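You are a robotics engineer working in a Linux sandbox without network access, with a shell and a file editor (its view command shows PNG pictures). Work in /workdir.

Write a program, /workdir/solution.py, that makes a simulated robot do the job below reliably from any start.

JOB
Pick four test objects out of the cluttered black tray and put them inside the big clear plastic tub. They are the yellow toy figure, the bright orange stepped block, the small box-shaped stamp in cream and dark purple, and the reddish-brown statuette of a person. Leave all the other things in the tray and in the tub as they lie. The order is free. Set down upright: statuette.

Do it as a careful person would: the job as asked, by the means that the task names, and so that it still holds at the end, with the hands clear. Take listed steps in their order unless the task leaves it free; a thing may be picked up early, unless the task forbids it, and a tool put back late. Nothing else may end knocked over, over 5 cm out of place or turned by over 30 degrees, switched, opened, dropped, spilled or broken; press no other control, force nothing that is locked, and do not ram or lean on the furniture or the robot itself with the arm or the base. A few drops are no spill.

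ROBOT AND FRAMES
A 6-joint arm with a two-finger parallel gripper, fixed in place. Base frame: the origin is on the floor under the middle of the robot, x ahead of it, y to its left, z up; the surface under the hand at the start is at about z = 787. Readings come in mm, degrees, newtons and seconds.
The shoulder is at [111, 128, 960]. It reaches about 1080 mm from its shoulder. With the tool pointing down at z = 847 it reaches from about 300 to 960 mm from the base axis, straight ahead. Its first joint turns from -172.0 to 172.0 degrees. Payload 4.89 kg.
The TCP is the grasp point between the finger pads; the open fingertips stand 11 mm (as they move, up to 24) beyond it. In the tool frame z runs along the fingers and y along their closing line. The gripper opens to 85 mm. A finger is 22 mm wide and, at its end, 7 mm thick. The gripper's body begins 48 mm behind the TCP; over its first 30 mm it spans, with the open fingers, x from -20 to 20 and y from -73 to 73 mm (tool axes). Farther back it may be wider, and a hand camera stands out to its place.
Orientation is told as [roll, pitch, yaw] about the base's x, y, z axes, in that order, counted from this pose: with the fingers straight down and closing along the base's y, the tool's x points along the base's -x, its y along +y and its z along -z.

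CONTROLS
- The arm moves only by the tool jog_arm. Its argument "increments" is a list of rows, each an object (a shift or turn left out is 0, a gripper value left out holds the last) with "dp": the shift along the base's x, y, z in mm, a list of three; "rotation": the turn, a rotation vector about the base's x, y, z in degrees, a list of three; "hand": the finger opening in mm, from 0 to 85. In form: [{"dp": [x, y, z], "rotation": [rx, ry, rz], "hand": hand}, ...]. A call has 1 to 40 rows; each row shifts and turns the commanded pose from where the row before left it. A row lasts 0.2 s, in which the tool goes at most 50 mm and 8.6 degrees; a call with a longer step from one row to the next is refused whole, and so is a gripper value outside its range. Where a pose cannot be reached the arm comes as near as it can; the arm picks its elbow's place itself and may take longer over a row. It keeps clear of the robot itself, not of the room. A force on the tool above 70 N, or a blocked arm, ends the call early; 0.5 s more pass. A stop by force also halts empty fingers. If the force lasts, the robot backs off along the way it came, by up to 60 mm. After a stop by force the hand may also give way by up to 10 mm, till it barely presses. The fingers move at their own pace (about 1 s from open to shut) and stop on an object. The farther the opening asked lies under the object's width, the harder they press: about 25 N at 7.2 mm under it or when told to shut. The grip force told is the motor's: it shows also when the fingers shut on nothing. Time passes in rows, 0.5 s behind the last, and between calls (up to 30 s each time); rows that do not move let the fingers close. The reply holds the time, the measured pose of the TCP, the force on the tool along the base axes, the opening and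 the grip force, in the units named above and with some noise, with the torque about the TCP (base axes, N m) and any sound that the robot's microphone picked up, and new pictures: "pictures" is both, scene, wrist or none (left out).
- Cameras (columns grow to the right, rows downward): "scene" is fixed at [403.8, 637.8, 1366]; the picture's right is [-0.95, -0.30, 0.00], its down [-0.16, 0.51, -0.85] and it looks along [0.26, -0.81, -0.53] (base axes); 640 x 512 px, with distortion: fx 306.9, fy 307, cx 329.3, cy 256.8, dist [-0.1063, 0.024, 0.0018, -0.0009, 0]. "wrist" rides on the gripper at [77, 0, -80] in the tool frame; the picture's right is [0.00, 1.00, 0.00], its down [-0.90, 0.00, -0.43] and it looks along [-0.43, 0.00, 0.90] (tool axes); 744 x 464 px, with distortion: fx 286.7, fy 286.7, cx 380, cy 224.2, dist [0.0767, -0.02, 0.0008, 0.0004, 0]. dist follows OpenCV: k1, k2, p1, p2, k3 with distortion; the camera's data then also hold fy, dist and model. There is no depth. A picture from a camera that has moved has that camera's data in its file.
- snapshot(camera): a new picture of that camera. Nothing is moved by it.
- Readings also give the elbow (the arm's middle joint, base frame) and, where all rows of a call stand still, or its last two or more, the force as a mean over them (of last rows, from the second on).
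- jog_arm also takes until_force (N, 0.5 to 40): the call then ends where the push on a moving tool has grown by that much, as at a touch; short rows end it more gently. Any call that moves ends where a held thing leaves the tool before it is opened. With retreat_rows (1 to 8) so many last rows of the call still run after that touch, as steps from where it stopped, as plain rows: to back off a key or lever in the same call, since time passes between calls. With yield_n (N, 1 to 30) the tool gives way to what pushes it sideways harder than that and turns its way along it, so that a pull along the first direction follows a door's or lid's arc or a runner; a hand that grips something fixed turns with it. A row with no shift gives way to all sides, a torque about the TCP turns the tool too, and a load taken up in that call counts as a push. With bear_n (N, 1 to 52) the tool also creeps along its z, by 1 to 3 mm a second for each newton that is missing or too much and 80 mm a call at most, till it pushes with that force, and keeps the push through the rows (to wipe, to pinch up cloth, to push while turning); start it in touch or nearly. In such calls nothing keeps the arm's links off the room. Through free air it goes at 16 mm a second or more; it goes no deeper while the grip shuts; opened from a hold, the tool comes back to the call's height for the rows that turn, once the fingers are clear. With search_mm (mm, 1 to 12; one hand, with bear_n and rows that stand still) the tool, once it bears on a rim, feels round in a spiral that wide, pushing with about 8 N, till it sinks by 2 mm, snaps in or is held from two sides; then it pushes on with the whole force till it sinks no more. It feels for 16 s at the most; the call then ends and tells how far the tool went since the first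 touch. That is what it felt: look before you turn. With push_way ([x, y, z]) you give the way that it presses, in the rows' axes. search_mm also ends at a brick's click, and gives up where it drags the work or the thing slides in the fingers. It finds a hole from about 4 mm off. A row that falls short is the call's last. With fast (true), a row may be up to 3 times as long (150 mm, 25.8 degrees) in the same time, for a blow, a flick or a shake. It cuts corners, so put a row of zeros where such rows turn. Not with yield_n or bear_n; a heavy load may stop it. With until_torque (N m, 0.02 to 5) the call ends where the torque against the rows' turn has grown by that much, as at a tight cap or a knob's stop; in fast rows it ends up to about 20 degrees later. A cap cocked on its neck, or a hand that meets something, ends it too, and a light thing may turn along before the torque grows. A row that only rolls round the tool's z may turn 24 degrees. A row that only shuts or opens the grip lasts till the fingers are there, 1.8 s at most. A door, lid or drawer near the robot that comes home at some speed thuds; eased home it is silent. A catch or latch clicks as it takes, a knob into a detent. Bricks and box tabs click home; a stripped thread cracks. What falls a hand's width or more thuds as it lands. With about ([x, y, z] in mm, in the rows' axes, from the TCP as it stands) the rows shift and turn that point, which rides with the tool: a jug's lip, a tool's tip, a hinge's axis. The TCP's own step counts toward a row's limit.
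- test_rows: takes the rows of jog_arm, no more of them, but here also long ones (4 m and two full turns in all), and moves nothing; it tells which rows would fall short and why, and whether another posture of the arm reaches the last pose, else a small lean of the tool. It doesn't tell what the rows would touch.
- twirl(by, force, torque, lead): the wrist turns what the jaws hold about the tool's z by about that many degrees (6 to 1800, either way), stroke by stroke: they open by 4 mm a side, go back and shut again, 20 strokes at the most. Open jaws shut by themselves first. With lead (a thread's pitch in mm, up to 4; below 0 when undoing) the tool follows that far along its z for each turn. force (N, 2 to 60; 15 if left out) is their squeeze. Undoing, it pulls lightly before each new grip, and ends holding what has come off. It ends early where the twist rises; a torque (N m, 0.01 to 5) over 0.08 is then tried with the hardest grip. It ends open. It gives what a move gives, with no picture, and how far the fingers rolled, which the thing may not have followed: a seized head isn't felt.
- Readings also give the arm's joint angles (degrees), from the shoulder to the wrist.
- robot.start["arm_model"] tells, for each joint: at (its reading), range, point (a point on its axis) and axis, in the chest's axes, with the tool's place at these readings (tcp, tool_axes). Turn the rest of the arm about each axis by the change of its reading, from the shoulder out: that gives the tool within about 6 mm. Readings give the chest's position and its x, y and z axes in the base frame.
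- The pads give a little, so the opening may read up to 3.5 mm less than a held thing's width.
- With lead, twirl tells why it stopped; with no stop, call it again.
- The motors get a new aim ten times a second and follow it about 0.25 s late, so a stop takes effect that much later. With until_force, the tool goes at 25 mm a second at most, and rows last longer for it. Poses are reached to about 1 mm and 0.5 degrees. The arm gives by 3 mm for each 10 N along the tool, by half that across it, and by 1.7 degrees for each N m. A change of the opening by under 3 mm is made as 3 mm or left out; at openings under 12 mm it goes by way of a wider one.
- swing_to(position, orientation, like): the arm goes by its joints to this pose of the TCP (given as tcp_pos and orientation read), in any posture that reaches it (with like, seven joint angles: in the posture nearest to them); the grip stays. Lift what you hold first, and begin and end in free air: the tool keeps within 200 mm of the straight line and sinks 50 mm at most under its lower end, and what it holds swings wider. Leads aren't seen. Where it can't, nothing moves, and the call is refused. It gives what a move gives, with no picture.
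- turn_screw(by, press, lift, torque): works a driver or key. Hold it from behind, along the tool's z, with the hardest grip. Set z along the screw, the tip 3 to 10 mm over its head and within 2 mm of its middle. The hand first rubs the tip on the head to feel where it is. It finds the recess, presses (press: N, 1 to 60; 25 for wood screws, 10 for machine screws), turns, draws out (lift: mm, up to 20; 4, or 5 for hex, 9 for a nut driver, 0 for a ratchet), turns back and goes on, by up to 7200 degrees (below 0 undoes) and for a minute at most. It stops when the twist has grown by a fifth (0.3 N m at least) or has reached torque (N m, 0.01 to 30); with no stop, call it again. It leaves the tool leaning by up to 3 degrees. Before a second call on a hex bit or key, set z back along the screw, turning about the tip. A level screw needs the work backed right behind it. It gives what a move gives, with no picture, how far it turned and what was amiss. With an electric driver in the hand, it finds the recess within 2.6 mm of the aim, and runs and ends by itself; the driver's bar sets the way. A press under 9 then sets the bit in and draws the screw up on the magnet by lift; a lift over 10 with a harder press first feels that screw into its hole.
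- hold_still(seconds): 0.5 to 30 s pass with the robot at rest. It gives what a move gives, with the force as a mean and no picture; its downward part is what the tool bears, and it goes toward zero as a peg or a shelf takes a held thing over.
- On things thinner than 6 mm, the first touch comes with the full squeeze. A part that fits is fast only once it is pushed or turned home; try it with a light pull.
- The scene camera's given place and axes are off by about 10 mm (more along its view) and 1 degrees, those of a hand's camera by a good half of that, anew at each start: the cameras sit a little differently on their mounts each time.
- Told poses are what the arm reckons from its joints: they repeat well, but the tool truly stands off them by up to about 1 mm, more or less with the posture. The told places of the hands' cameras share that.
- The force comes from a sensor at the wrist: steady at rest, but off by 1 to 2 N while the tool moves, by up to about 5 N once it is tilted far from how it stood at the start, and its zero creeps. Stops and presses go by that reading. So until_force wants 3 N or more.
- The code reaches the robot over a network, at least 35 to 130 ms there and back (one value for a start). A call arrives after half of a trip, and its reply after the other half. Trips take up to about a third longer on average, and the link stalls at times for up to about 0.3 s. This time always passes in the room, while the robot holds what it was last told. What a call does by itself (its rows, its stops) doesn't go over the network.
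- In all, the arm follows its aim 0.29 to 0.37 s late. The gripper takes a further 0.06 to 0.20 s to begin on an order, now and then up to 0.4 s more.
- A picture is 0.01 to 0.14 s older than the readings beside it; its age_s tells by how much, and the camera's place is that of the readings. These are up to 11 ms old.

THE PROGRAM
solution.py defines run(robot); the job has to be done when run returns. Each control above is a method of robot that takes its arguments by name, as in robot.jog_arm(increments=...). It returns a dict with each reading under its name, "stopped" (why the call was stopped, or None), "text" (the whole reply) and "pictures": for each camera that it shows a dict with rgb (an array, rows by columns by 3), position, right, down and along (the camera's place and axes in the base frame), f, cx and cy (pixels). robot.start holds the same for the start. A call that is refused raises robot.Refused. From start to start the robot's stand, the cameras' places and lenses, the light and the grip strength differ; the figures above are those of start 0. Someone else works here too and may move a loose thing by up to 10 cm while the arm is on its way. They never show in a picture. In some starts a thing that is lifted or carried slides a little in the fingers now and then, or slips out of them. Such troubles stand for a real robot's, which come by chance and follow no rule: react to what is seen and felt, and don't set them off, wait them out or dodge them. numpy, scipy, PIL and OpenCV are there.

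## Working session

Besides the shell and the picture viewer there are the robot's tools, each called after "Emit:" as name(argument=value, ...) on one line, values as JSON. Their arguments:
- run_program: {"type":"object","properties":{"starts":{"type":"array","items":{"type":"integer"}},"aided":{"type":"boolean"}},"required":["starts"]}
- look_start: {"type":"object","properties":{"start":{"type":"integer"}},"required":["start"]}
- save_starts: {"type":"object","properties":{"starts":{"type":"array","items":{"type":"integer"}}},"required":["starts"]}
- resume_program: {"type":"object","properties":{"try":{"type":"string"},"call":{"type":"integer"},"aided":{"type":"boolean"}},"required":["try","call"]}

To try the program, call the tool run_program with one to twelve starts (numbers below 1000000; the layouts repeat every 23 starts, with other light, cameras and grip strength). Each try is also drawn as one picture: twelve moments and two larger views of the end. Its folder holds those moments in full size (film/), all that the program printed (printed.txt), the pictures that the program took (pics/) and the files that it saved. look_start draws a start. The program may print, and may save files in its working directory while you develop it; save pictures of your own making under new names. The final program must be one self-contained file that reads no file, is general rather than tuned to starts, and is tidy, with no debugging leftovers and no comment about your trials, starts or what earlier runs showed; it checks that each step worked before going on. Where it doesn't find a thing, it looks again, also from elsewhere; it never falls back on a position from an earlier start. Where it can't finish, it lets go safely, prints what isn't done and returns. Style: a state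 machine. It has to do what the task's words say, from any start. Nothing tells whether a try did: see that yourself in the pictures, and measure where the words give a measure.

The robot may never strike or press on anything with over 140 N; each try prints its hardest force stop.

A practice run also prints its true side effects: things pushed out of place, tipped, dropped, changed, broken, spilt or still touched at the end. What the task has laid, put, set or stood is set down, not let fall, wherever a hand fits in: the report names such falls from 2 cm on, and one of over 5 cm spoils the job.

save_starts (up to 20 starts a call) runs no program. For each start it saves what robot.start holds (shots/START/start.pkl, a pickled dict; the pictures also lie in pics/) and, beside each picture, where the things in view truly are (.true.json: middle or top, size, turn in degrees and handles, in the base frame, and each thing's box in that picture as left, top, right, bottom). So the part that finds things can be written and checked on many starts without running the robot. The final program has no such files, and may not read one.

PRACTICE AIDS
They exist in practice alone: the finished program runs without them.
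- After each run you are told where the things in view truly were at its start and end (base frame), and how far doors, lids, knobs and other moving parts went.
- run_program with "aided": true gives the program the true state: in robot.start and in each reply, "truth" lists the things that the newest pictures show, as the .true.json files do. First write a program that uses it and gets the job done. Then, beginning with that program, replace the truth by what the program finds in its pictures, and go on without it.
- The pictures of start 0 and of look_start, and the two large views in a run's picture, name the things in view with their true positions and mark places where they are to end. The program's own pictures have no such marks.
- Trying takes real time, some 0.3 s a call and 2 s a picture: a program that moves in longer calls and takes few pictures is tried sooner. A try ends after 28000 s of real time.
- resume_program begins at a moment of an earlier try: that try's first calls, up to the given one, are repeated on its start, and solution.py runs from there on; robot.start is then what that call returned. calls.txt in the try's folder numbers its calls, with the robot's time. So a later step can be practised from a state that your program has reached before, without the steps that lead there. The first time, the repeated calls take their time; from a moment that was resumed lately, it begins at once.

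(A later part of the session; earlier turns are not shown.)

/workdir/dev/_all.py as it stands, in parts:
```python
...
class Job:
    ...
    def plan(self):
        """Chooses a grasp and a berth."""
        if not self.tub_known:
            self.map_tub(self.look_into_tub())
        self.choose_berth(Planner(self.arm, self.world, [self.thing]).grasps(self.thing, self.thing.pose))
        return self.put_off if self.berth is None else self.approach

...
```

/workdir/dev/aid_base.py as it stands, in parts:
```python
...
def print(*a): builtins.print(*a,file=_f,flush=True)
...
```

View /workdir/dev/t.png

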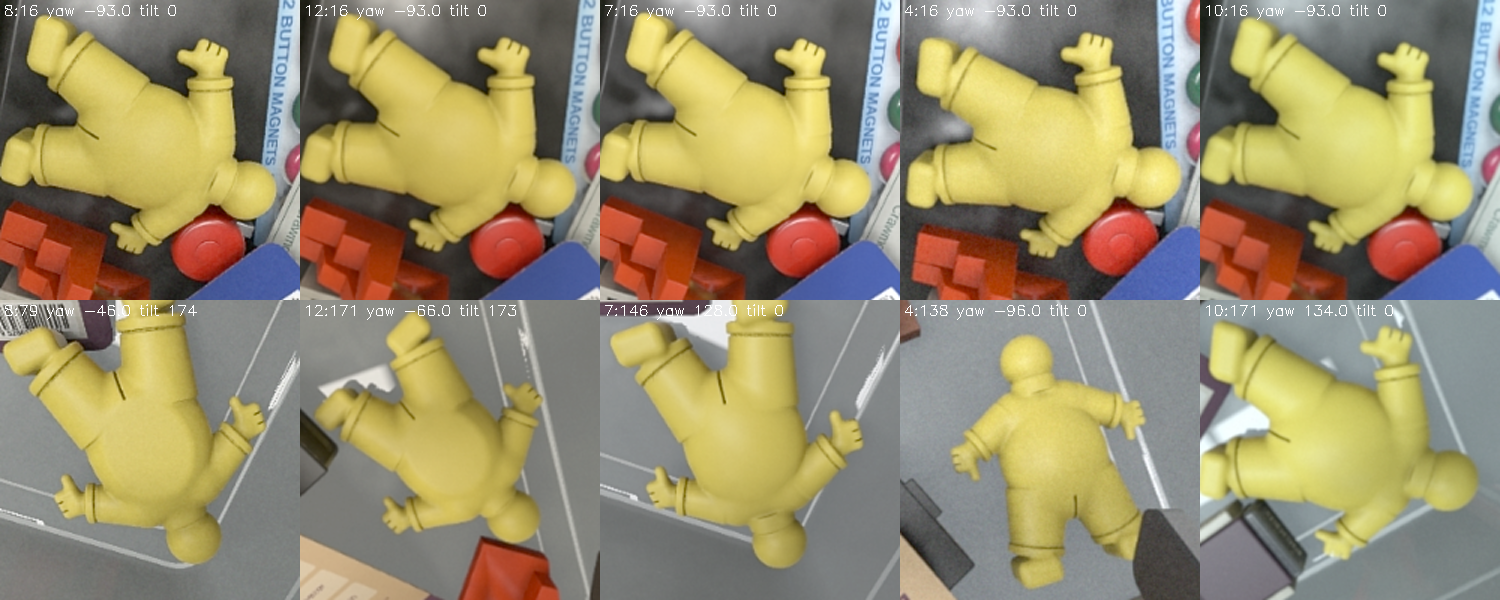

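```bash
cd /workdir/dev; cat > lg.sh <<'EOF'
#!/bin/sh
# compact log: lg.sh run from_call to_call
python - "$@" <<'PY'
import sys,re
L=open(f'/workdir/runs/{sys.argv[1]}/log.txt').read().split('\n');a,b=int(sys.argv[2]),int(sys.argv[3]);on=False;fits=len(sys.argv)>4
for l in L:
    m=re.match(r'(\w+) +(.*?) ?call (\d+) t ([\d.]+) cpu \d+ mem \d+ (.*)',l)
    if m:
        on=a<=int(m.group(3))<=b
        if m.group(1) in('choose','lift','grip','carry','release','approach'): continue
        l=f'{m.group(1)} {m.group(2)[-5:]} {m.group(3)} {m.group(5)}'
    if ' fit ' in l and not fits: continue
    if 'displacement 0.0' in l: continue
    l=re.sub(r'stopped in row \d+: the (force on the tool changed.*?|held thing left.*?) \[',lambda m:m.group(1)[:5]+' [',l)
    l=re.sub(r'(?<=\d)\.0?(?=[ \],)])','',l);l=re.sub(r'(-?\d+)\.\d(?=[ \],)])',r'\1',l);l=re.sub(r' +',' ',l).replace('[ ','[').replace(' ]',']').replace(', ',' ').replace('-0 ','0 ')
    if on: print(l)
PY
EOF
chmod +x lg.sh; ./lg.sh 011_start7 17 175; echo; ./lg.sh 011_start7 395 505
```

```text
plan block 17 [690 -22 992 0 0 -160] gap 85.2
 grasp 26 [701 6 863 0 0 -4] hold [5 0 22 0 180 0] w 33 o 53 berth 19 [792 -490 850 0 0 -102] room [9] [17]
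aim block 23 [700 6 966 0 -1 -4] gap 32.8
 grasp 26 [700 6 966 0 -1 -4] hold [4 0 22 0 179 -0] w 33 o 53 berth 19 [792 -489 850 -1 0 -102] room [9] [17]
 held [695 6 943 0 0 -4] true ([697 7 944] -94 0)
 stop 24 held [570 -360 1017] [0 0 0] gap 0.0
aim block 24 [570 -361 1017 0 0 -70] gap 0.0
 grasp 26 [700 6 966 0 -1 -4] hold [4 0 22 0 179 -0] w 33 o 53 berth 19 [792 -489 850 -1 0 -102] room [9] [17]
 held [568 -356 994 0 0 -69] true ([287 -321 804] 118 90)
recover block 25 [570 -361 1017 0 0 -70] gap 0.0
inspect block 26 [570 -361 1058 0 0 -70] gap 0.0
 located True ped block [294 -320 812 73 -61 -61] true ([287 -321 804] 118 90)
inspect block 30 [612 -415 974 0 0 100] gap 85.2
 located True ped block [286 -319 803 73 -62 -62] true ([287 -321 804] 118 90)
plan block 34 [292 -394 967 0 0 50] gap 85.2
 grasp 29 [289 -308 811 44 7 -80] hold [-11 7 -4 -41 -100 100] w 65 o 85 berth 7 [989 -461 814 -9 -44 -192] room [20] [11]
 stop 47 held [289 -308 835] [1 0 -0] gap 45.2
aim block 47 [290 -308 835 44 8 -80] gap 45.2
 grasp 29 [290 -308 835 44 8 -80] hold [-14 21 -21 -49 -100 112] w 34 o 85 berth 13 [654 -342 828 34 24 -68] room [3] [6]
 held [277 -326 809 86 -60 -55] true ([273 -325 804] 97 90)
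aim block 51 [654 -343 994 34 24 -68] gap 32.8
 grasp 29 [654 -343 994 34 24 -68] hold [-14 21 -21 -49 -100 112] w 34 o 85 berth 15 [654 -342 828 34 24 -68] room [3] [6]
 held [644 -366 972 81 -44 -44] true ([639 -368 967] -128 81)
set_down block 51 [654 -343 994 34 24 -68] gap 32.8
 stop 54 force [654 -341 842] [2 0 -1] gap 32.8
aim block 58 [654 -342 959 33 24 -68] gap 32.8
 grasp 29 [654 -342 959 33 24 -68] hold [-14 21 -21 -49 -100 112] w 34 o 85 berth 7 [659 -360 828 37 18 -78] room [3] [6]
 held [644 -366 937 81 -44 -44] true ([639 -367 932] -130 81)
set_down block 58 [654 -342 959 33 24 -68] gap 32.8
 stop 61 force [660 -359 864] [1 0 -1] gap 32.5
aim block 65 [660 -360 990 37 18 -78] gap 32.5
let_go block 65 [660 -360 990 37 18 -78] gap 32.5
 stop 66 force [660 -360 853] [1 0 -1] gap 32.5
inspect block 68 [673 -388 888 37 18 -78] gap 42.4
 located True ped block [640 -378 806 77 -54 -54] true ([641 -379 807] 39 90)
plan block 73 [685 -431 1006 0 0 70] gap 85.2
 grasp -42 [669 -347 828 0 0 -160] hold [-19 21 -38 69 69 -69] w 60 o 80 berth -44 [704 -460 828 0 0 -190] room [9] [9]
 stop 87 force [668 -346 835] [0 0 1] gap 80.4
 displacement 31 purity -0.11 ([657 -405 807] 17 90)
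inspect block 88 [670 -346 883 0 0 -160] gap 80.4
 located True ped block [656 -403 806 77 -55 -55] true ([657 -405 807] 40 90)
plan block 93 [696 -432 965 0 0 100] gap 85.2
 grasp -30 [691 -371 826 -5 14 19] hold [-19 19 -43 58 -58 75] w 60 o 80 berth -40 [882 -461 826 -12 -9 127] room [36] [11]
aim block 99 [691 -371 983 -5 14 19] gap 60.0
 grasp -30 [691 -371 983 -5 14 19] hold [-19 20 -44 58 -57 75] w 60 o 80 berth -40 [876 -466 827 -12 -9 126] room [33] [11]
 held [656 -403 963 77 -55 -55] true ([657 -404 963] 76 90)
aim block 100 [876 -466 951 -12 -9 126] gap 60.0
 grasp -30 [876 -466 951 -12 -9 126] hold [-19 20 -43 56 -56 76] w 60 o 80 berth -40 [876 -468 827 -14 -10 125] room [33] [11]
 held [916 -488 929 88 28 27] true ([917 -490 930] 126 92)
set_down block 100 [876 -466 951 -12 -9 126] gap 60.0
 stop 103 force [876 -467 826] [0 0 1] gap 60.0
verify block 106 [868 -457 870 -14 -10 125] gap 70.0
 located True ped block [916 -491 806 86 28 28] true ([917 -492 807] 162 90)
inspect igure 111 [824 -567 965 -12 -16 -210] gap 85.2
 located True oy figure [715 86 824 0 0 -2] true ([718 86 824] -93 0)
 located True ple stamp [691 -45 821 0 0 -0] true ([691 -46 821] 89 92)
plan igure 116 [698 63 982 0 0 -160] gap 85.2
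 grasp 4 [683 88 821 0 0 -3] hold [-32 0 -2 0 180 0] w 75 o 85 berth -29 [791 -466 808 0 0 -51] room [-1] [-1]
aim igure 122 [684 89 934 0 0 -3] gap 77.5
 grasp 4 [684 89 934 0 0 -3] hold [-32 0 -1 0 -178 1] w 75 o 85 berth -29 [790 -466 810 1 1 -52] room [-1] [-1]
 held [716 87 935 0 -1 -3] true ([719 86 936] -94 0)
 stop 125 PRACTICE DROP [631 20 925] [0 0 -1] gap 0.0
aim igure 125 [631 21 926 0 0 -8] gap 0.0
 grasp 4 [684 89 934 0 0 -3] hold [-32 0 -1 0 -178 1] w 75 o 85 berth -29 [790 -466 810 1 1 -52] room [-1] [-1]
 held [663 16 927 0 -1 -7] true ([701 58 824] -89 0)
recover igure 126 [631 21 926 0 0 -8] gap 0.0
inspect igure 127 [631 21 966 0 0 -8] gap 0.0
 located True oy figure [698 58 824 0 0 1] true ([701 58 824] -89 0)
 located True ple stamp [691 -45 821 0 0 0] true ([691 -46 821] 89 92)
plan igure 131 [701 -37 974 0 0 100] gap 84.8
 grasp 10 [678 58 823 0 0 2] hold [-20 0 -1 0 180 0] w 70 o 85 berth -12 [682 -475 810 0 0 -140] room [-3] [3]
aim igure 137 [678 57 927 0 0 2] gap 72.8
 grasp 10 [678 57 927 0 0 2] hold [-20 0 0 0 -180 0] w 70 o 85 berth -12 [683 -472 810 0 0 -141] room [-1] [1]
 held [698 58 927 0 0 1] true ([701 58 927] -89 0)
aim igure 138 [683 -472 959 0 0 -141] gap 72.8
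 grasp 10 [683 -472 959 0 0 -141] hold [-20 0 0 0 -179 1] w 70 o 85 berth -9 [683 -472 812 1 0 -141] room [-1] [1]
 held [666 -484 958 0 0 -140] true ([666 -486 959] 129 1)
set_down igure 138 [683 -472 959 0 0 -141] gap 72.8
 stop 141 force [683 -472 812] [0 0 0] gap 72.8
verify igure 144 [683 -473 857 1 0 -141] gap 83.2
 located True oy figure [667 -482 811 0 0 -141] true ([668 -485 811] 128 0)
inspect stamp 149 [697 -550 967 0 0 70] gap 83.2
 located True ple stamp [691 -45 821 0 0 -0] true ([691 -46 821] 89 92)
plan stamp 153 [690 -71 979 0 0 -160] gap 83.2
 grasp 6 [698 -45 848 0 0 -180] hold [7 0 26 180 0 0] w 60 o 70 berth -1 [796 -480 835 0 0 -129] room [11] [11]
aim stamp 159 [698 -45 952 0 0 -180] gap 60.0
 grasp 6 [698 -45 952 0 0 -180] hold [6 -1 27 -179 0 -6] w 60 o 70 berth -2 [797 -479 836 3 -2 -127] room [11] [11]
 held [689 -44 924 0 4 -0] true ([691 -45 925] 90 92)
 stop 161 PRACTICE DROP [598 -204 1000] [0 0 -0] gap 0.0
aim stamp 161 [599 -204 1000 1 -1 -164] gap 0.0
 grasp 6 [698 -45 952 0 0 -180] hold [6 -1 27 -179 0 -6] w 60 o 70 berth -2 [797 -479 836 3 -2 -127] room [11] [11]
 held [591 -205 973 0 2 15] true ([619 -166 937] 105 90)
recover stamp 162 [599 -204 1000 1 -1 -164] gap 0.0
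inspect stamp 163 [599 -204 1040 1 -1 -164] gap 0.0
 located True ple stamp [619 -163 944 -171 -19 51] true ([619 -166 937] 105 90)
inspect stamp 167 [646 -258 974 0 0 100] gap 85.2
 located True ple stamp [619 -164 942 0 0 15] true ([619 -166 937] 105 90)
plan stamp 171 [607 -174 1098 0 0 -190] gap 85.2
 grasp 29 [627 -162 947 16 -58 16] hold [8 0 5 0 120 0] w 60 o 80 berth 20 [663 -357 825 -16 26 32] room [10] [7]

give_up stamp 396 [581 -175 975 17 -58 16] gap 80.4
inspect uette 396 [581 -175 975 17 -58 16] gap 80.4
 located True statuette [882 245 846 0 0 0] true ([883 244 846] -90 0)
plan uette 401 [878 209 988 0 0 -150] gap 85.2
 grasp 32 [888 247 868 0 0 90] hold [6 1 21 127 -127 0] w 30 o 50 berth 24 [647 -366 855 0 0 -182] room [1] [11]
aim uette 407 [888 247 973 0 0 90] gap 30.4
 grasp 32 [888 247 973 0 0 90] hold [6 2 20 -128 125 -1] w 30 o 50 berth 23 [648 -363 854 1 -1 -181] room [-1] [11]
 held [881 245 952 1 1 -1] true ([882 244 952] -90 2)
 stop 409 PRACTICE DROP [713 193 997] [0 0 -0] gap 0.0
aim uette 409 [713 193 997 0 0 42] gap 0.0
 grasp 32 [888 247 973 0 0 90] hold [6 2 20 -128 125 -1] w 30 o 50 berth 23 [648 -363 854 1 -1 -181] room [-1] [11]
 held [706 196 977 1 1 -49] true ([694 148 829] 28 105)
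recover uette 410 [713 193 997 0 0 42] gap 0.0
inspect uette 411 [713 193 1037 0 0 42] gap 0.0
 located True statuette [691 147 828 93 -55 -43] true ([694 148 829] 28 105)
plan uette 415 [754 142 975 0 0 100] gap 85.2
 grasp 34 [707 155 852 0 0 -152] hold [0 18 -22 58 58 -75] w 57 o 77 berth 31 [463 -171 836 0 0 -130] room [50] [47]
aim uette 421 [707 155 956 -1 0 -152] gap 56.8
 grasp 34 [707 155 956 -1 0 -152] hold [0 18 -21 58 58 -75] w 57 o 77 berth 31 [484 -143 836 0 0 -124] room [16] [23]
 held [692 148 933 93 -55 -42] true ([694 148 932] 28 105)
aim uette 422 [484 -144 896 0 1 -124] gap 56.8
 grasp 34 [484 -144 896 0 1 -124] hold [0 18 -21 58 58 -75] w 57 o 77 berth 34 [484 -144 836 0 0 -126] room [17] [23]
 held [473 -157 872 101 -30 -24] true ([475 -157 871] 58 105)
set_down uette 422 [484 -144 896 0 1 -124] gap 56.8
 stop 425 force [484 -143 848] [0 0 1] gap 56.8
aim uette 429 [484 -144 883 -1 0 -126] gap 56.8
 grasp 34 [484 -144 883 -1 0 -126] hold [0 18 -21 58 58 -75] w 57 o 77 berth 34 [490 -160 836 0 0 -149] room [18] [12]
 held [474 -157 859 100 -32 -25] true ([476 -158 859] 54 105)
aim uette 430 [489 -160 883 0 1 -149] gap 56.8
 grasp 34 [489 -160 883 0 1 -149] hold [0 18 -21 58 58 -75] w 57 o 77 berth 34 [490 -160 836 0 0 -149] room [18] [12]
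 held [475 -167 859 94 -52 -40] true ([476 -168 859] 32 105)
set_down uette 430 [489 -160 883 0 1 -149] gap 56.8
 stop 433 force [489 -161 837] [0 0 0] gap 56.8
inspect uette 436 [490 -160 882 0 0 -149] gap 67.2
 located True statuette [475 -167 812 94 -53 -41] true ([476 -169 813] 31 105)
plan uette 441 [480 -231 971 0 0 50] gap 85.2
 grasp 34 [490 -158 836 0 0 31] hold [0 18 -22 58 -58 75] w 57 o 77 berth 34 [483 -195 836 0 0 80] room [52] [21]
aim uette 447 [491 -158 882 0 0 31] gap 56.8
 grasp 34 [491 -158 882 0 0 31] hold [0 18 -21 59 -59 75] w 57 o 77 berth 34 [491 -162 836 1 0 81] room [17] [14]
 held [475 -166 859 92 -52 -41] true ([475 -168 859] 31 105)
aim uette 448 [491 -162 883 1 0 81] gap 56.8
 grasp 34 [491 -162 883 1 0 81] hold [-2 20 -22 60 -56 76] w 57 o 77 berth 33 [491 -161 838 0 -2 83] room [16] [19]
 held [489 -177 857 105 -7 -9] true ([489 -180 859] 82 106)
set_down uette 448 [491 -162 883 1 0 81] gap 56.8
 stop 451 force [490 -161 837] [0 0 1] gap 56.8
inspect uette 454 [489 -161 882 0 -2 83] gap 66.8
 located True statuette [490 -177 812 104 -5 -4] true ([491 -179 813] 84 105)
plan uette 459 [518 -231 969 0 0 70] gap 85.2
 grasp 7 [492 -166 853 44 -5 84] hold [0 35 -21 90 -90 52] w 57 o 77 berth -3 [477 -258 809 30 -52 -150] room [27] [26]
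aim uette 465 [492 -166 913 44 -5 84] gap 56.8
 grasp 7 [492 -166 913 44 -5 84] hold [0 36 -18 93 -90 50] w 57 o 77 berth -3 [491 -234 812 28 -51 -150] room [11] [12]
 held [490 -176 873 102 -5 -6] true ([492 -178 873] 84 105)
aim uette 468 [491 -231 982 28 -51 -150] gap 56.8
 grasp 7 [491 -231 982 28 -51 -150] hold [-1 36 -21 92 -90 50] w 57 o 77 berth -3 [492 -232 809 29 -51 -149] room [11] [11]
 held [522 -211 1003 0 0 119] true ([523 -213 1003] 30 3)
set_down uette 468 [491 -231 982 28 -51 -150] gap 56.8
 stop 471 force [491 -232 810] [0 0 0] gap 56.8
inspect uette 474 [458 -251 834 29 -51 -149] gap 66.8
 located True statuette [521 -214 830 0 0 120] true ([523 -216 831] 30 0)
plan uette 479 [568 -266 967 0 0 100] gap 84.8
 grasp 32 [526 -205 854 8 -13 30] hold [6 -8 23 119 119 -15] w 30 o 50 berth 24 [638 -383 857 0 15 -180] room [5] [15]
aim uette 485 [526 -206 1022 8 -13 31] gap 30.0
 grasp 32 [526 -206 1022 8 -13 31] hold [5 -8 23 119 119 -13] w 30 o 50 berth 24 [638 -383 857 -1 14 -181] room [5] [16]
 held [522 -215 998 -1 0 120] true ([523 -216 1000] 30 2)
aim uette 486 [638 -383 1026 0 14 -181] gap 30.0
 grasp 32 [638 -383 1026 0 14 -181] hold [6 -7 24 119 118 -13] w 30 o 50 berth 25 [638 -384 858 -2 14 -181] room [5] [15]
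 held [645 -376 1002 1 0 -90] true ([647 -377 1003] 178 2)
set_down uette 486 [638 -383 1026 0 14 -181] gap 30.0
 stop 489 force [638 -383 857] [0 0 0] gap 30.0
verify uette 492 [649 -382 901 -2 14 -181] gap 39.6
 located True statuette [646 -376 833 0 0 -92] true ([648 -378 834] 179 0)
review uette 497 [672 -449 968 0 0 70] gap 85.2
 located True ped block [916 -491 806 86 28 28] true ([917 -492 807] 130 90)
 located True oy figure [668 -483 811 0 0 -141] true ([668 -485 811] 128 0)
 located True statuette [646 -376 833 0 0 -92] true ([648 -378 834] 179 0)
finish 504 [790 -243 1014 2 5 -20] gap 84.8
```

```bash
cd /workdir && ls && wc -l src/*.py && cat build.sh && cat src/a_base.py src/b_camera.py
```

```text
build.sh
dev
pics
runs
shots
solution.py
src
start0
  210 src/a_base.py
  135 src/b_camera.py
  158 src/c_shapes.py
  258 src/d_find.py
  259 src/e_world.py
  295 src/f_plan.py
  388 src/g_job.py
 1703 total
#!/bin/sh
cd /workdir
cat src/[a-z]_*.py > solution.py
[ "$1" = dev ] && sed "s/^_INJECT = None/_INJECT = ${2:-None}/" dev/wrap.py >> solution.py
python -c "import ast;ast.parse(open('solution.py').read())" && wc -l solution.py
import collections
import itertools

import cv2
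import numpy as np
from scipy import ndimage, optimize, spatial
from scipy.spatial.transform import Rotation

cv2.setNumThreads(1)

UP = np.array([0.0, 0.0, 1.0])
DOWN = np.diag([-1.0, 1.0, -1.0])       # the tool's axes when it points straight down
TABLE = 787.0
OPEN = 85.0
STILL = [{'dp': [0, 0, 0]}]


# ---------------------------------------------------------------- geometry

def turn(vectors):
    """Rotation matrices for rotation vectors in degrees."""
    vectors = np.asarray(vectors, float)
    matrices = Rotation.from_rotvec(vectors.reshape(-1, 3), degrees=True).as_matrix()
    return matrices.reshape(vectors.shape[:-1] + (3, 3))


def turn_vector(matrices):
    vectors = Rotation.from_matrix(matrices.reshape(-1, 3, 3)).as_rotvec(degrees=True)
    return vectors.reshape(matrices.shape[:-1])


def yawed(degrees):
    return turn(np.multiply.outer(degrees, UP))


def norm(vectors):
    return np.linalg.norm(vectors, axis=-1)


def unit(vectors):
    return vectors / np.maximum(norm(vectors), 1e-9)[..., None]


def angle(a, b):
    return np.degrees(np.arccos(np.clip(np.sum(unit(a) * unit(b), -1), -1, 1)))


def shortest_turn(a, b):
    """The rotation vector that takes direction a to direction b."""
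    return unit(np.cross(a, b) + [1e-9, 0, 0]) * angle(a, b)[..., None]


def lattice(*axes):
    return np.stack(np.meshgrid(*axes, indexing='ij'), -1)


def at_level(flat, z):
    return np.concatenate([flat, np.broadcast_to(np.float32(z), flat.shape[:-1])[..., None]], -1)


def pose(rotation, position):
    """4 x 4 poses from rotations and positions; the two broadcast."""
    position = np.asarray(position, float)
    out = np.zeros(np.broadcast_shapes(rotation.shape[:-2], position.shape[:-1]) + (4, 4))
    out[..., :3, :3], out[..., :3, 3], out[..., 3, 3] = rotation, position, 1
    return out


def spot(poses):
    return poses[..., :3, 3]


def axes(poses):
    return poses[..., :3, :3]


def shifted(poses, shift):
    return pose(axes(poses), spot(poses) + shift)


def inverse(poses):
    return np.linalg.inv(poses)


def placed(poses, points):
    """The points (n, 3) as each of the poses carries them."""
    return points @ axes(poses).swapaxes(-1, -2) + spot(poses)[..., None, :]


# ---------------------------------------------------------------- the robot

def fingertip(gap):
    """How far the fingertips stand beyond the TCP: they swing on 57 mm links."""
    return 24.3 - 57 + np.sqrt(57 ** 2 - (gap / 2 - 5.3) ** 2)


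def finger_parts(gap):
    """Pads, followers and links as prisms along the tool's x: (half width, outline in y, z)."""
    y, z = gap / 2, fingertip(gap)
    finger = [(11, [(y, z), (y + 8, z), (y + 9, z - 38), (y, z - 38)]),
              (14, [(y, z - 37), (y + 26, z - 37), (y + 32, z - 50), (y, z - 50)]),
              (20, [(y + 1, z - 46), (y + 32, z - 48), (64 + gap / 10, -66 - gap / 4), (6, -82)])]
    return [(half, np.array(outline) * (side, 1)) for half, outline in finger for side in (1, -1)]


class Arm:
    """Kinematics and motion of the arm."""

    def __init__(self, robot):
        self.robot = robot
        model = robot.start['arm_model']
        chest = np.array(robot.start['chest position'])
        point, axis = np.array(model['point']), np.array(model['axis'])
        self.base = point[0] + chest
        self.side = (point[5] - point[0]) @ axis[1]
        self.links = [norm(np.cross(point[b] - point[a], axis[1])) for a, b in ((1, 3), (3, 4))]
        self.wrist = abs((point[6] - point[5]) @ axis[5])
        self.length = (model['tcp'] - point[5]) @ axis[6]
        self.note(robot.start)

    def note(self, reply):
        self.reply = reply
        self.gap = reply['finger_gap']
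        lean = Rotation.from_euler('xyz', reply['orientation'], degrees=True).as_matrix()
        self.at = pose(lean @ DOWN, reply['tcp_pos'])

    def posture(self, poses):
        """Base joint, last joint, stretch, bend of the wrist, and the wrist's two centres."""
        along = poses[..., :3, 2]
        centre = spot(poses) - self.length * along
        out = centre - self.base
        radius = np.maximum(norm(out[..., :2]), self.side)
        first = np.arctan2(out[..., 1], out[..., 0]) - np.arcsin(self.side / radius)
        across = np.stack([-np.sin(first), np.cos(first), 0 * first], -1)
        fifth = unit(np.cross(across, along))
        last = np.arctan2(np.sum(fifth * poses[..., :3, 1], -1), np.sum(fifth * poses[..., :3, 0], -1))
        inner = centre + self.wrist * fifth - self.side * across
        stretch = norm(inner - self.base)
        return np.degrees(first), -np.degrees(last), stretch, angle(across, along), centre, inner

    def reaches(self, poses, spare=0):
        _, last, stretch, bend, centre, inner = self.posture(poses)
        return ((np.abs(last) < 168 - spare / 4) & (np.abs(bend - 90) < 58)
                & (stretch < sum(self.links) - 17 - spare) & (stretch > 290 + spare)
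                & (norm((spot(poses) - self.base)[..., :2]) > 275)
                & (np.minimum(centre[..., 2], inner[..., 2]) > TABLE + 95))

    def coordinates(self, at):
        """Position, lean and yaw of a pose, the yaw unwrapped as the last joint must take it."""
        lean = shortest_turn(-UP, at[:3, 2])
        level = turn(-lean) @ axes(at) @ DOWN
        first, last = self.posture(at)[:2]
        yaw = np.degrees(np.arctan2(level[1, 0], level[0, 0]))
        yaw += 360 * np.round((first - last - yaw) / 360)
        return np.r_[spot(at), lean[:2], yaw]

    def between(self, start, end, step):
        """Poses from behind start up to end, at most step mm and 7.5 degrees apart."""
        a, b = self.coordinates(start), self.coordinates(end)
        swing = norm(b[3:5] - a[3:5]) + abs(b[5] - a[5])
        count = int(np.ceil(max(norm(b[:3] - a[:3]) / step, swing / min(7.5, step / 4), 1)))
        c = np.linspace(a, b, count + 1)[1:]
        return pose(turn(c[:, 3:] * (1, 1, 0)) @ yawed(c[:, 5]) @ DOWN, c[:, :3])

    def follow(self, waypoints, step=45, hand=None, picture=False, **limits):
        """Goes through the waypoints; tells whether the tool got to the last one unhindered."""
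        path = [self.at]
        for waypoint in waypoints:
            path.extend(self.between(path[-1], waypoint, step))
        while len(path) > 1:
            rows = [{'dp': (spot(b) - spot(a)).tolist(), 'rotation': turn_vector(axes(b) @ axes(a).T).tolist()}
                    for a, b in zip(path, path[1:39])]
            path = path[len(rows):]
            shown = picture and len(path) == 1
            if hand is not None:
                rows[0]['hand'] = float(hand)
            self.note(self.robot.jog_arm(increments=rows + STILL * 2 * shown,
                                         pictures='wrist' if shown else 'none', **limits))
            error = inverse(path[0]) @ self.at
            if self.reply['stopped'] or norm(spot(error)) > 8 or norm(turn_vector(axes(error))) > 4:
                return False
        return True

    def grip(self, gap):
        self.note(self.robot.jog_arm(increments=[{'hand': float(gap)}] + STILL * 2))

    def picture(self):
        if 'wrist' not in self.reply['pictures']:
            self.note(self.robot.jog_arm(increments=STILL * 2, pictures='wrist'))
        return self.reply['pictures']['wrist']

    def viewpoint(self, mount, eye, target, lowest):
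        """The handiest tool pose that has the camera at or near eye and the target well in view."""
        eye = np.array(eye, float)
        out = unit((eye - self.base) * (1, 1, 0))
        leans = turn(np.multiply.outer(np.arange(-20, 36, 5), np.cross(out, UP)))
        rotations = (leans[:, None] @ yawed(np.arange(0, 360, 10)) @ DOWN).reshape(-1, 3, 3)
        pull = -20 * out if norm((eye - self.base)[:2]) > 550 else 20 * out
        for _ in range(30):
            tools = pose(rotations, eye - rotations @ spot(mount))
            spot(tools)[:, 2] = np.maximum(spot(tools)[:, 2], lowest)
            seen = placed(inverse(tools @ mount), np.array([target], float))[:, 0]
            off = np.degrees(np.arctan2(seen[:, :2], seen[:, 2:]))
            good = self.reaches(tools, 8) & (np.abs(off[:, 0]) < 28) & (np.abs(off[:, 1] + 7) < 13)
            if good.any():
                cost = (np.abs(self.posture(tools)[1] - self.posture(self.at)[1]) / 5
                        + angle(tools[:, :3, 2], -UP) + norm(off + (0, 5)))
                return tools[np.argmin(np.where(good, cost, np.inf))]
            eye += pull
        return None


# ---------------------------------------------------------------- the hand camera

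class Camera:
    """The hand camera's lens, its place on the tool and its colour balance."""

    def __init__(self, picture, tool):
        self.matrix = np.array([[picture['f'], 0, picture['cx']],
                                [0, picture.get('fy', picture['f']), picture['cy']], [0, 0, 1.0]])
        self.dist = np.array(picture.get('dist', np.zeros(5)), float)
        self.shape = picture['rgb'].shape[:2]
        self.error = np.eye(4)
        self.balance = np.ones(3, np.float32)
        self.told_mount = inverse(tool) @ self.told(picture)

    @staticmethod
    def told(picture):
        left, _, right = np.linalg.svd(np.array([picture[k] for k in ('right', 'down', 'along')], float).T)
        return pose(left @ right, picture['position'])

    @property
    def mount(self):
        return self.told_mount @ self.error

    def pixels(self, points):
        """Columns and rows of points that are given in the camera's frame."""
        k1, k2, p1, p2, k3 = self.dist.tolist()
        (fx, _, cx), (_, fy, cy) = self.matrix[:2].tolist()
        depth = np.maximum(points[..., 2], 1e-2)
        x, y = (points[..., 0] / depth).clip(-3, 3), (points[..., 1] / depth).clip(-3, 3)
        square = np.minimum(x * x + y * y, 3.0)
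        gain = 1 + square * (k1 + square * (k2 + square * k3)) + 2 * (p1 * y + p2 * x)
        return (x * gain + p2 * square) * fx + cx, (y * gain + p1 * square) * fy + cy

    def rays(self, pixels):
        flat = cv2.undistortPoints(np.array(pixels, float).reshape(-1, 1, 2), self.matrix, self.dist)[:, 0]
        return np.c_[flat, np.ones(len(flat))]

    def hidden(self, gap):
        """The pixels that the gripper covers at this opening."""
        mask = np.zeros(self.shape, np.uint8)
        palm = (20, np.array([(-40, -50), (40, -50), (40, -82), (-40, -82)]))
        for half, outline in finger_parts(gap) + [palm]:
            rim = np.linspace(outline, np.roll(outline, 1, 0), 6).reshape(-1, 2)
            corners = np.vstack([np.insert(rim, 0, x, 1) for x in (-half, half)])
            pixels = np.stack(self.pixels(placed(inverse(self.mount), corners)), 1)
            cv2.fillConvexPoly(mask, cv2.convexHull(pixels.round().astype(np.int32)), 1)
        return cv2.dilate(mask, np.ones((7, 7))) > 0

    def whiten(self, views):
        """Takes the colour cast from the many grey surfaces in the pictures."""
        colours = np.vstack([blur(np.float32(view.rgb), 3)[::8, ::8].reshape(-1, 3) for view in views])
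        colours = colours[(colours.min(1) > 35) & (colours.max(1) < 230)]
        shares = colours / colours.mean(1, keepdims=True)
        grey = np.median(shares, 0)
        self.balance = 1 / np.median(shares[norm(shares - grey) < 0.1], 0)

    def calibrate(self, views):
        """Corrects the mount so that features matched between views lie on crossing rays."""
        sift = cv2.SIFT_create(2500, contrastThreshold=0.02, enable_precise_upscale=True)
        features = []
        for view in views:
            grey = cv2.cvtColor(view.rgb, cv2.COLOR_RGB2GRAY)
            grey = cv2.convertScaleAbs(grey, alpha=np.clip(220 / np.percentile(grey, 99), 1, 3))
            keys, codes = sift.detectAndCompute(grey, np.uint8(~self.hidden(view.gap)))
            small = np.array([key.size < 12 for key in keys])
            features.append((self.rays([key.pt for key in keys])[small],
                             np.sqrt(codes / codes.sum(1, keepdims=True))[small]))
        owners, rays = [], []
        for i, j in itertools.combinations(range(len(views)), 2):
            if norm(spot(views[i].told) - spot(views[j].told)) > 30:
                likeness = features[i][1] @ features[j][1].T
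                best = likeness.argmax(1)
                second, first = (1 - np.partition(likeness, -2, axis=1)[:, -2:]).T
                good = (first < 0.56 * second) & (likeness.argmax(0)[best] == np.arange(len(best)))
                owners += [(i, j)] * int(good.sum())
                rays.append(np.stack([features[i][0][good], features[j][0][best[good]]], 1))
        owners, rays, told = np.array(owners), np.vstack(rays), np.array([view.told for view in views])

        def misses(error, used):
            eyes = (told @ pose(turn(error[:3]), error[3:]))[owners[used]]
            sights = np.einsum('nkij,nkj->nki', axes(eyes), rays[used])
            normals = np.cross(sights, (spot(eyes[:, 1]) - spot(eyes[:, 0]))[:, None])
            lines = np.einsum('nkij,nki->nkj', axes(eyes), normals[:, ::-1])
            return self.matrix[0, 0] * np.sum(normals[:, 0] * sights[:, 1], 1) / norm(lines[..., :2].reshape(-1, 4))

        error = np.zeros(6)
        for gate, scale in ((25, 3), (6, 1), (2, 0.5), (1.2, 0.3)):
            used = np.abs(misses(error, slice(None))) < gate
            error = optimize.least_squares(lambda e: np.r_[misses(e, used), 0.3 * e[:3], 0.03 * e[3:]],
                                           error, loss='cauchy', f_scale=scale).x
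        self.error = pose(turn(error[:3]), error[3:])
        return used.sum()


class View:
    """One picture of the hand camera; shaded tells that the hand's shadow lies on what is looked for."""

    def __init__(self, camera, picture, gap, shaded=False):
        self.camera, self.gap, self.shaded = camera, gap, shaded
        self.rgb, self.told = np.array(picture['rgb'], np.uint8), camera.told(picture)
        self.layers = {}

    @property
    def eye(self):
        return self.told @ self.camera.error

    def layer(self, maker):
        """What the maker derives from the picture, worked out once."""
        if maker not in self.layers:
            self.layers[maker] = maker(self)
        return self.layers[maker]

    def pixels(self, points):
        return self.camera.pixels(np.float32(points - spot(self.eye)) @ np.float32(axes(self.eye)))

    def sample(self, image, points):
        return lookup(image, *self.pixels(points))


def lookup(image, columns, rows):
    """The image at these places, 0 outside it."""
    flat = [np.float32(a).reshape(-1, a.shape[-1]) for a in (columns, rows)]
    parts = [cv2.remap(image, flat[0][i:i + 30000], flat[1][i:i + 30000], cv2.INTER_LINEAR)
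             for i in range(0, len(flat[0]), 30000)]
    return np.concatenate(parts).reshape(columns.shape + image.shape[2:])


def blur(image, sigma):
    return cv2.GaussianBlur(image, (0, 0), sigma)


def uncovered(view):
    return np.float32(~view.camera.hidden(view.gap))
```

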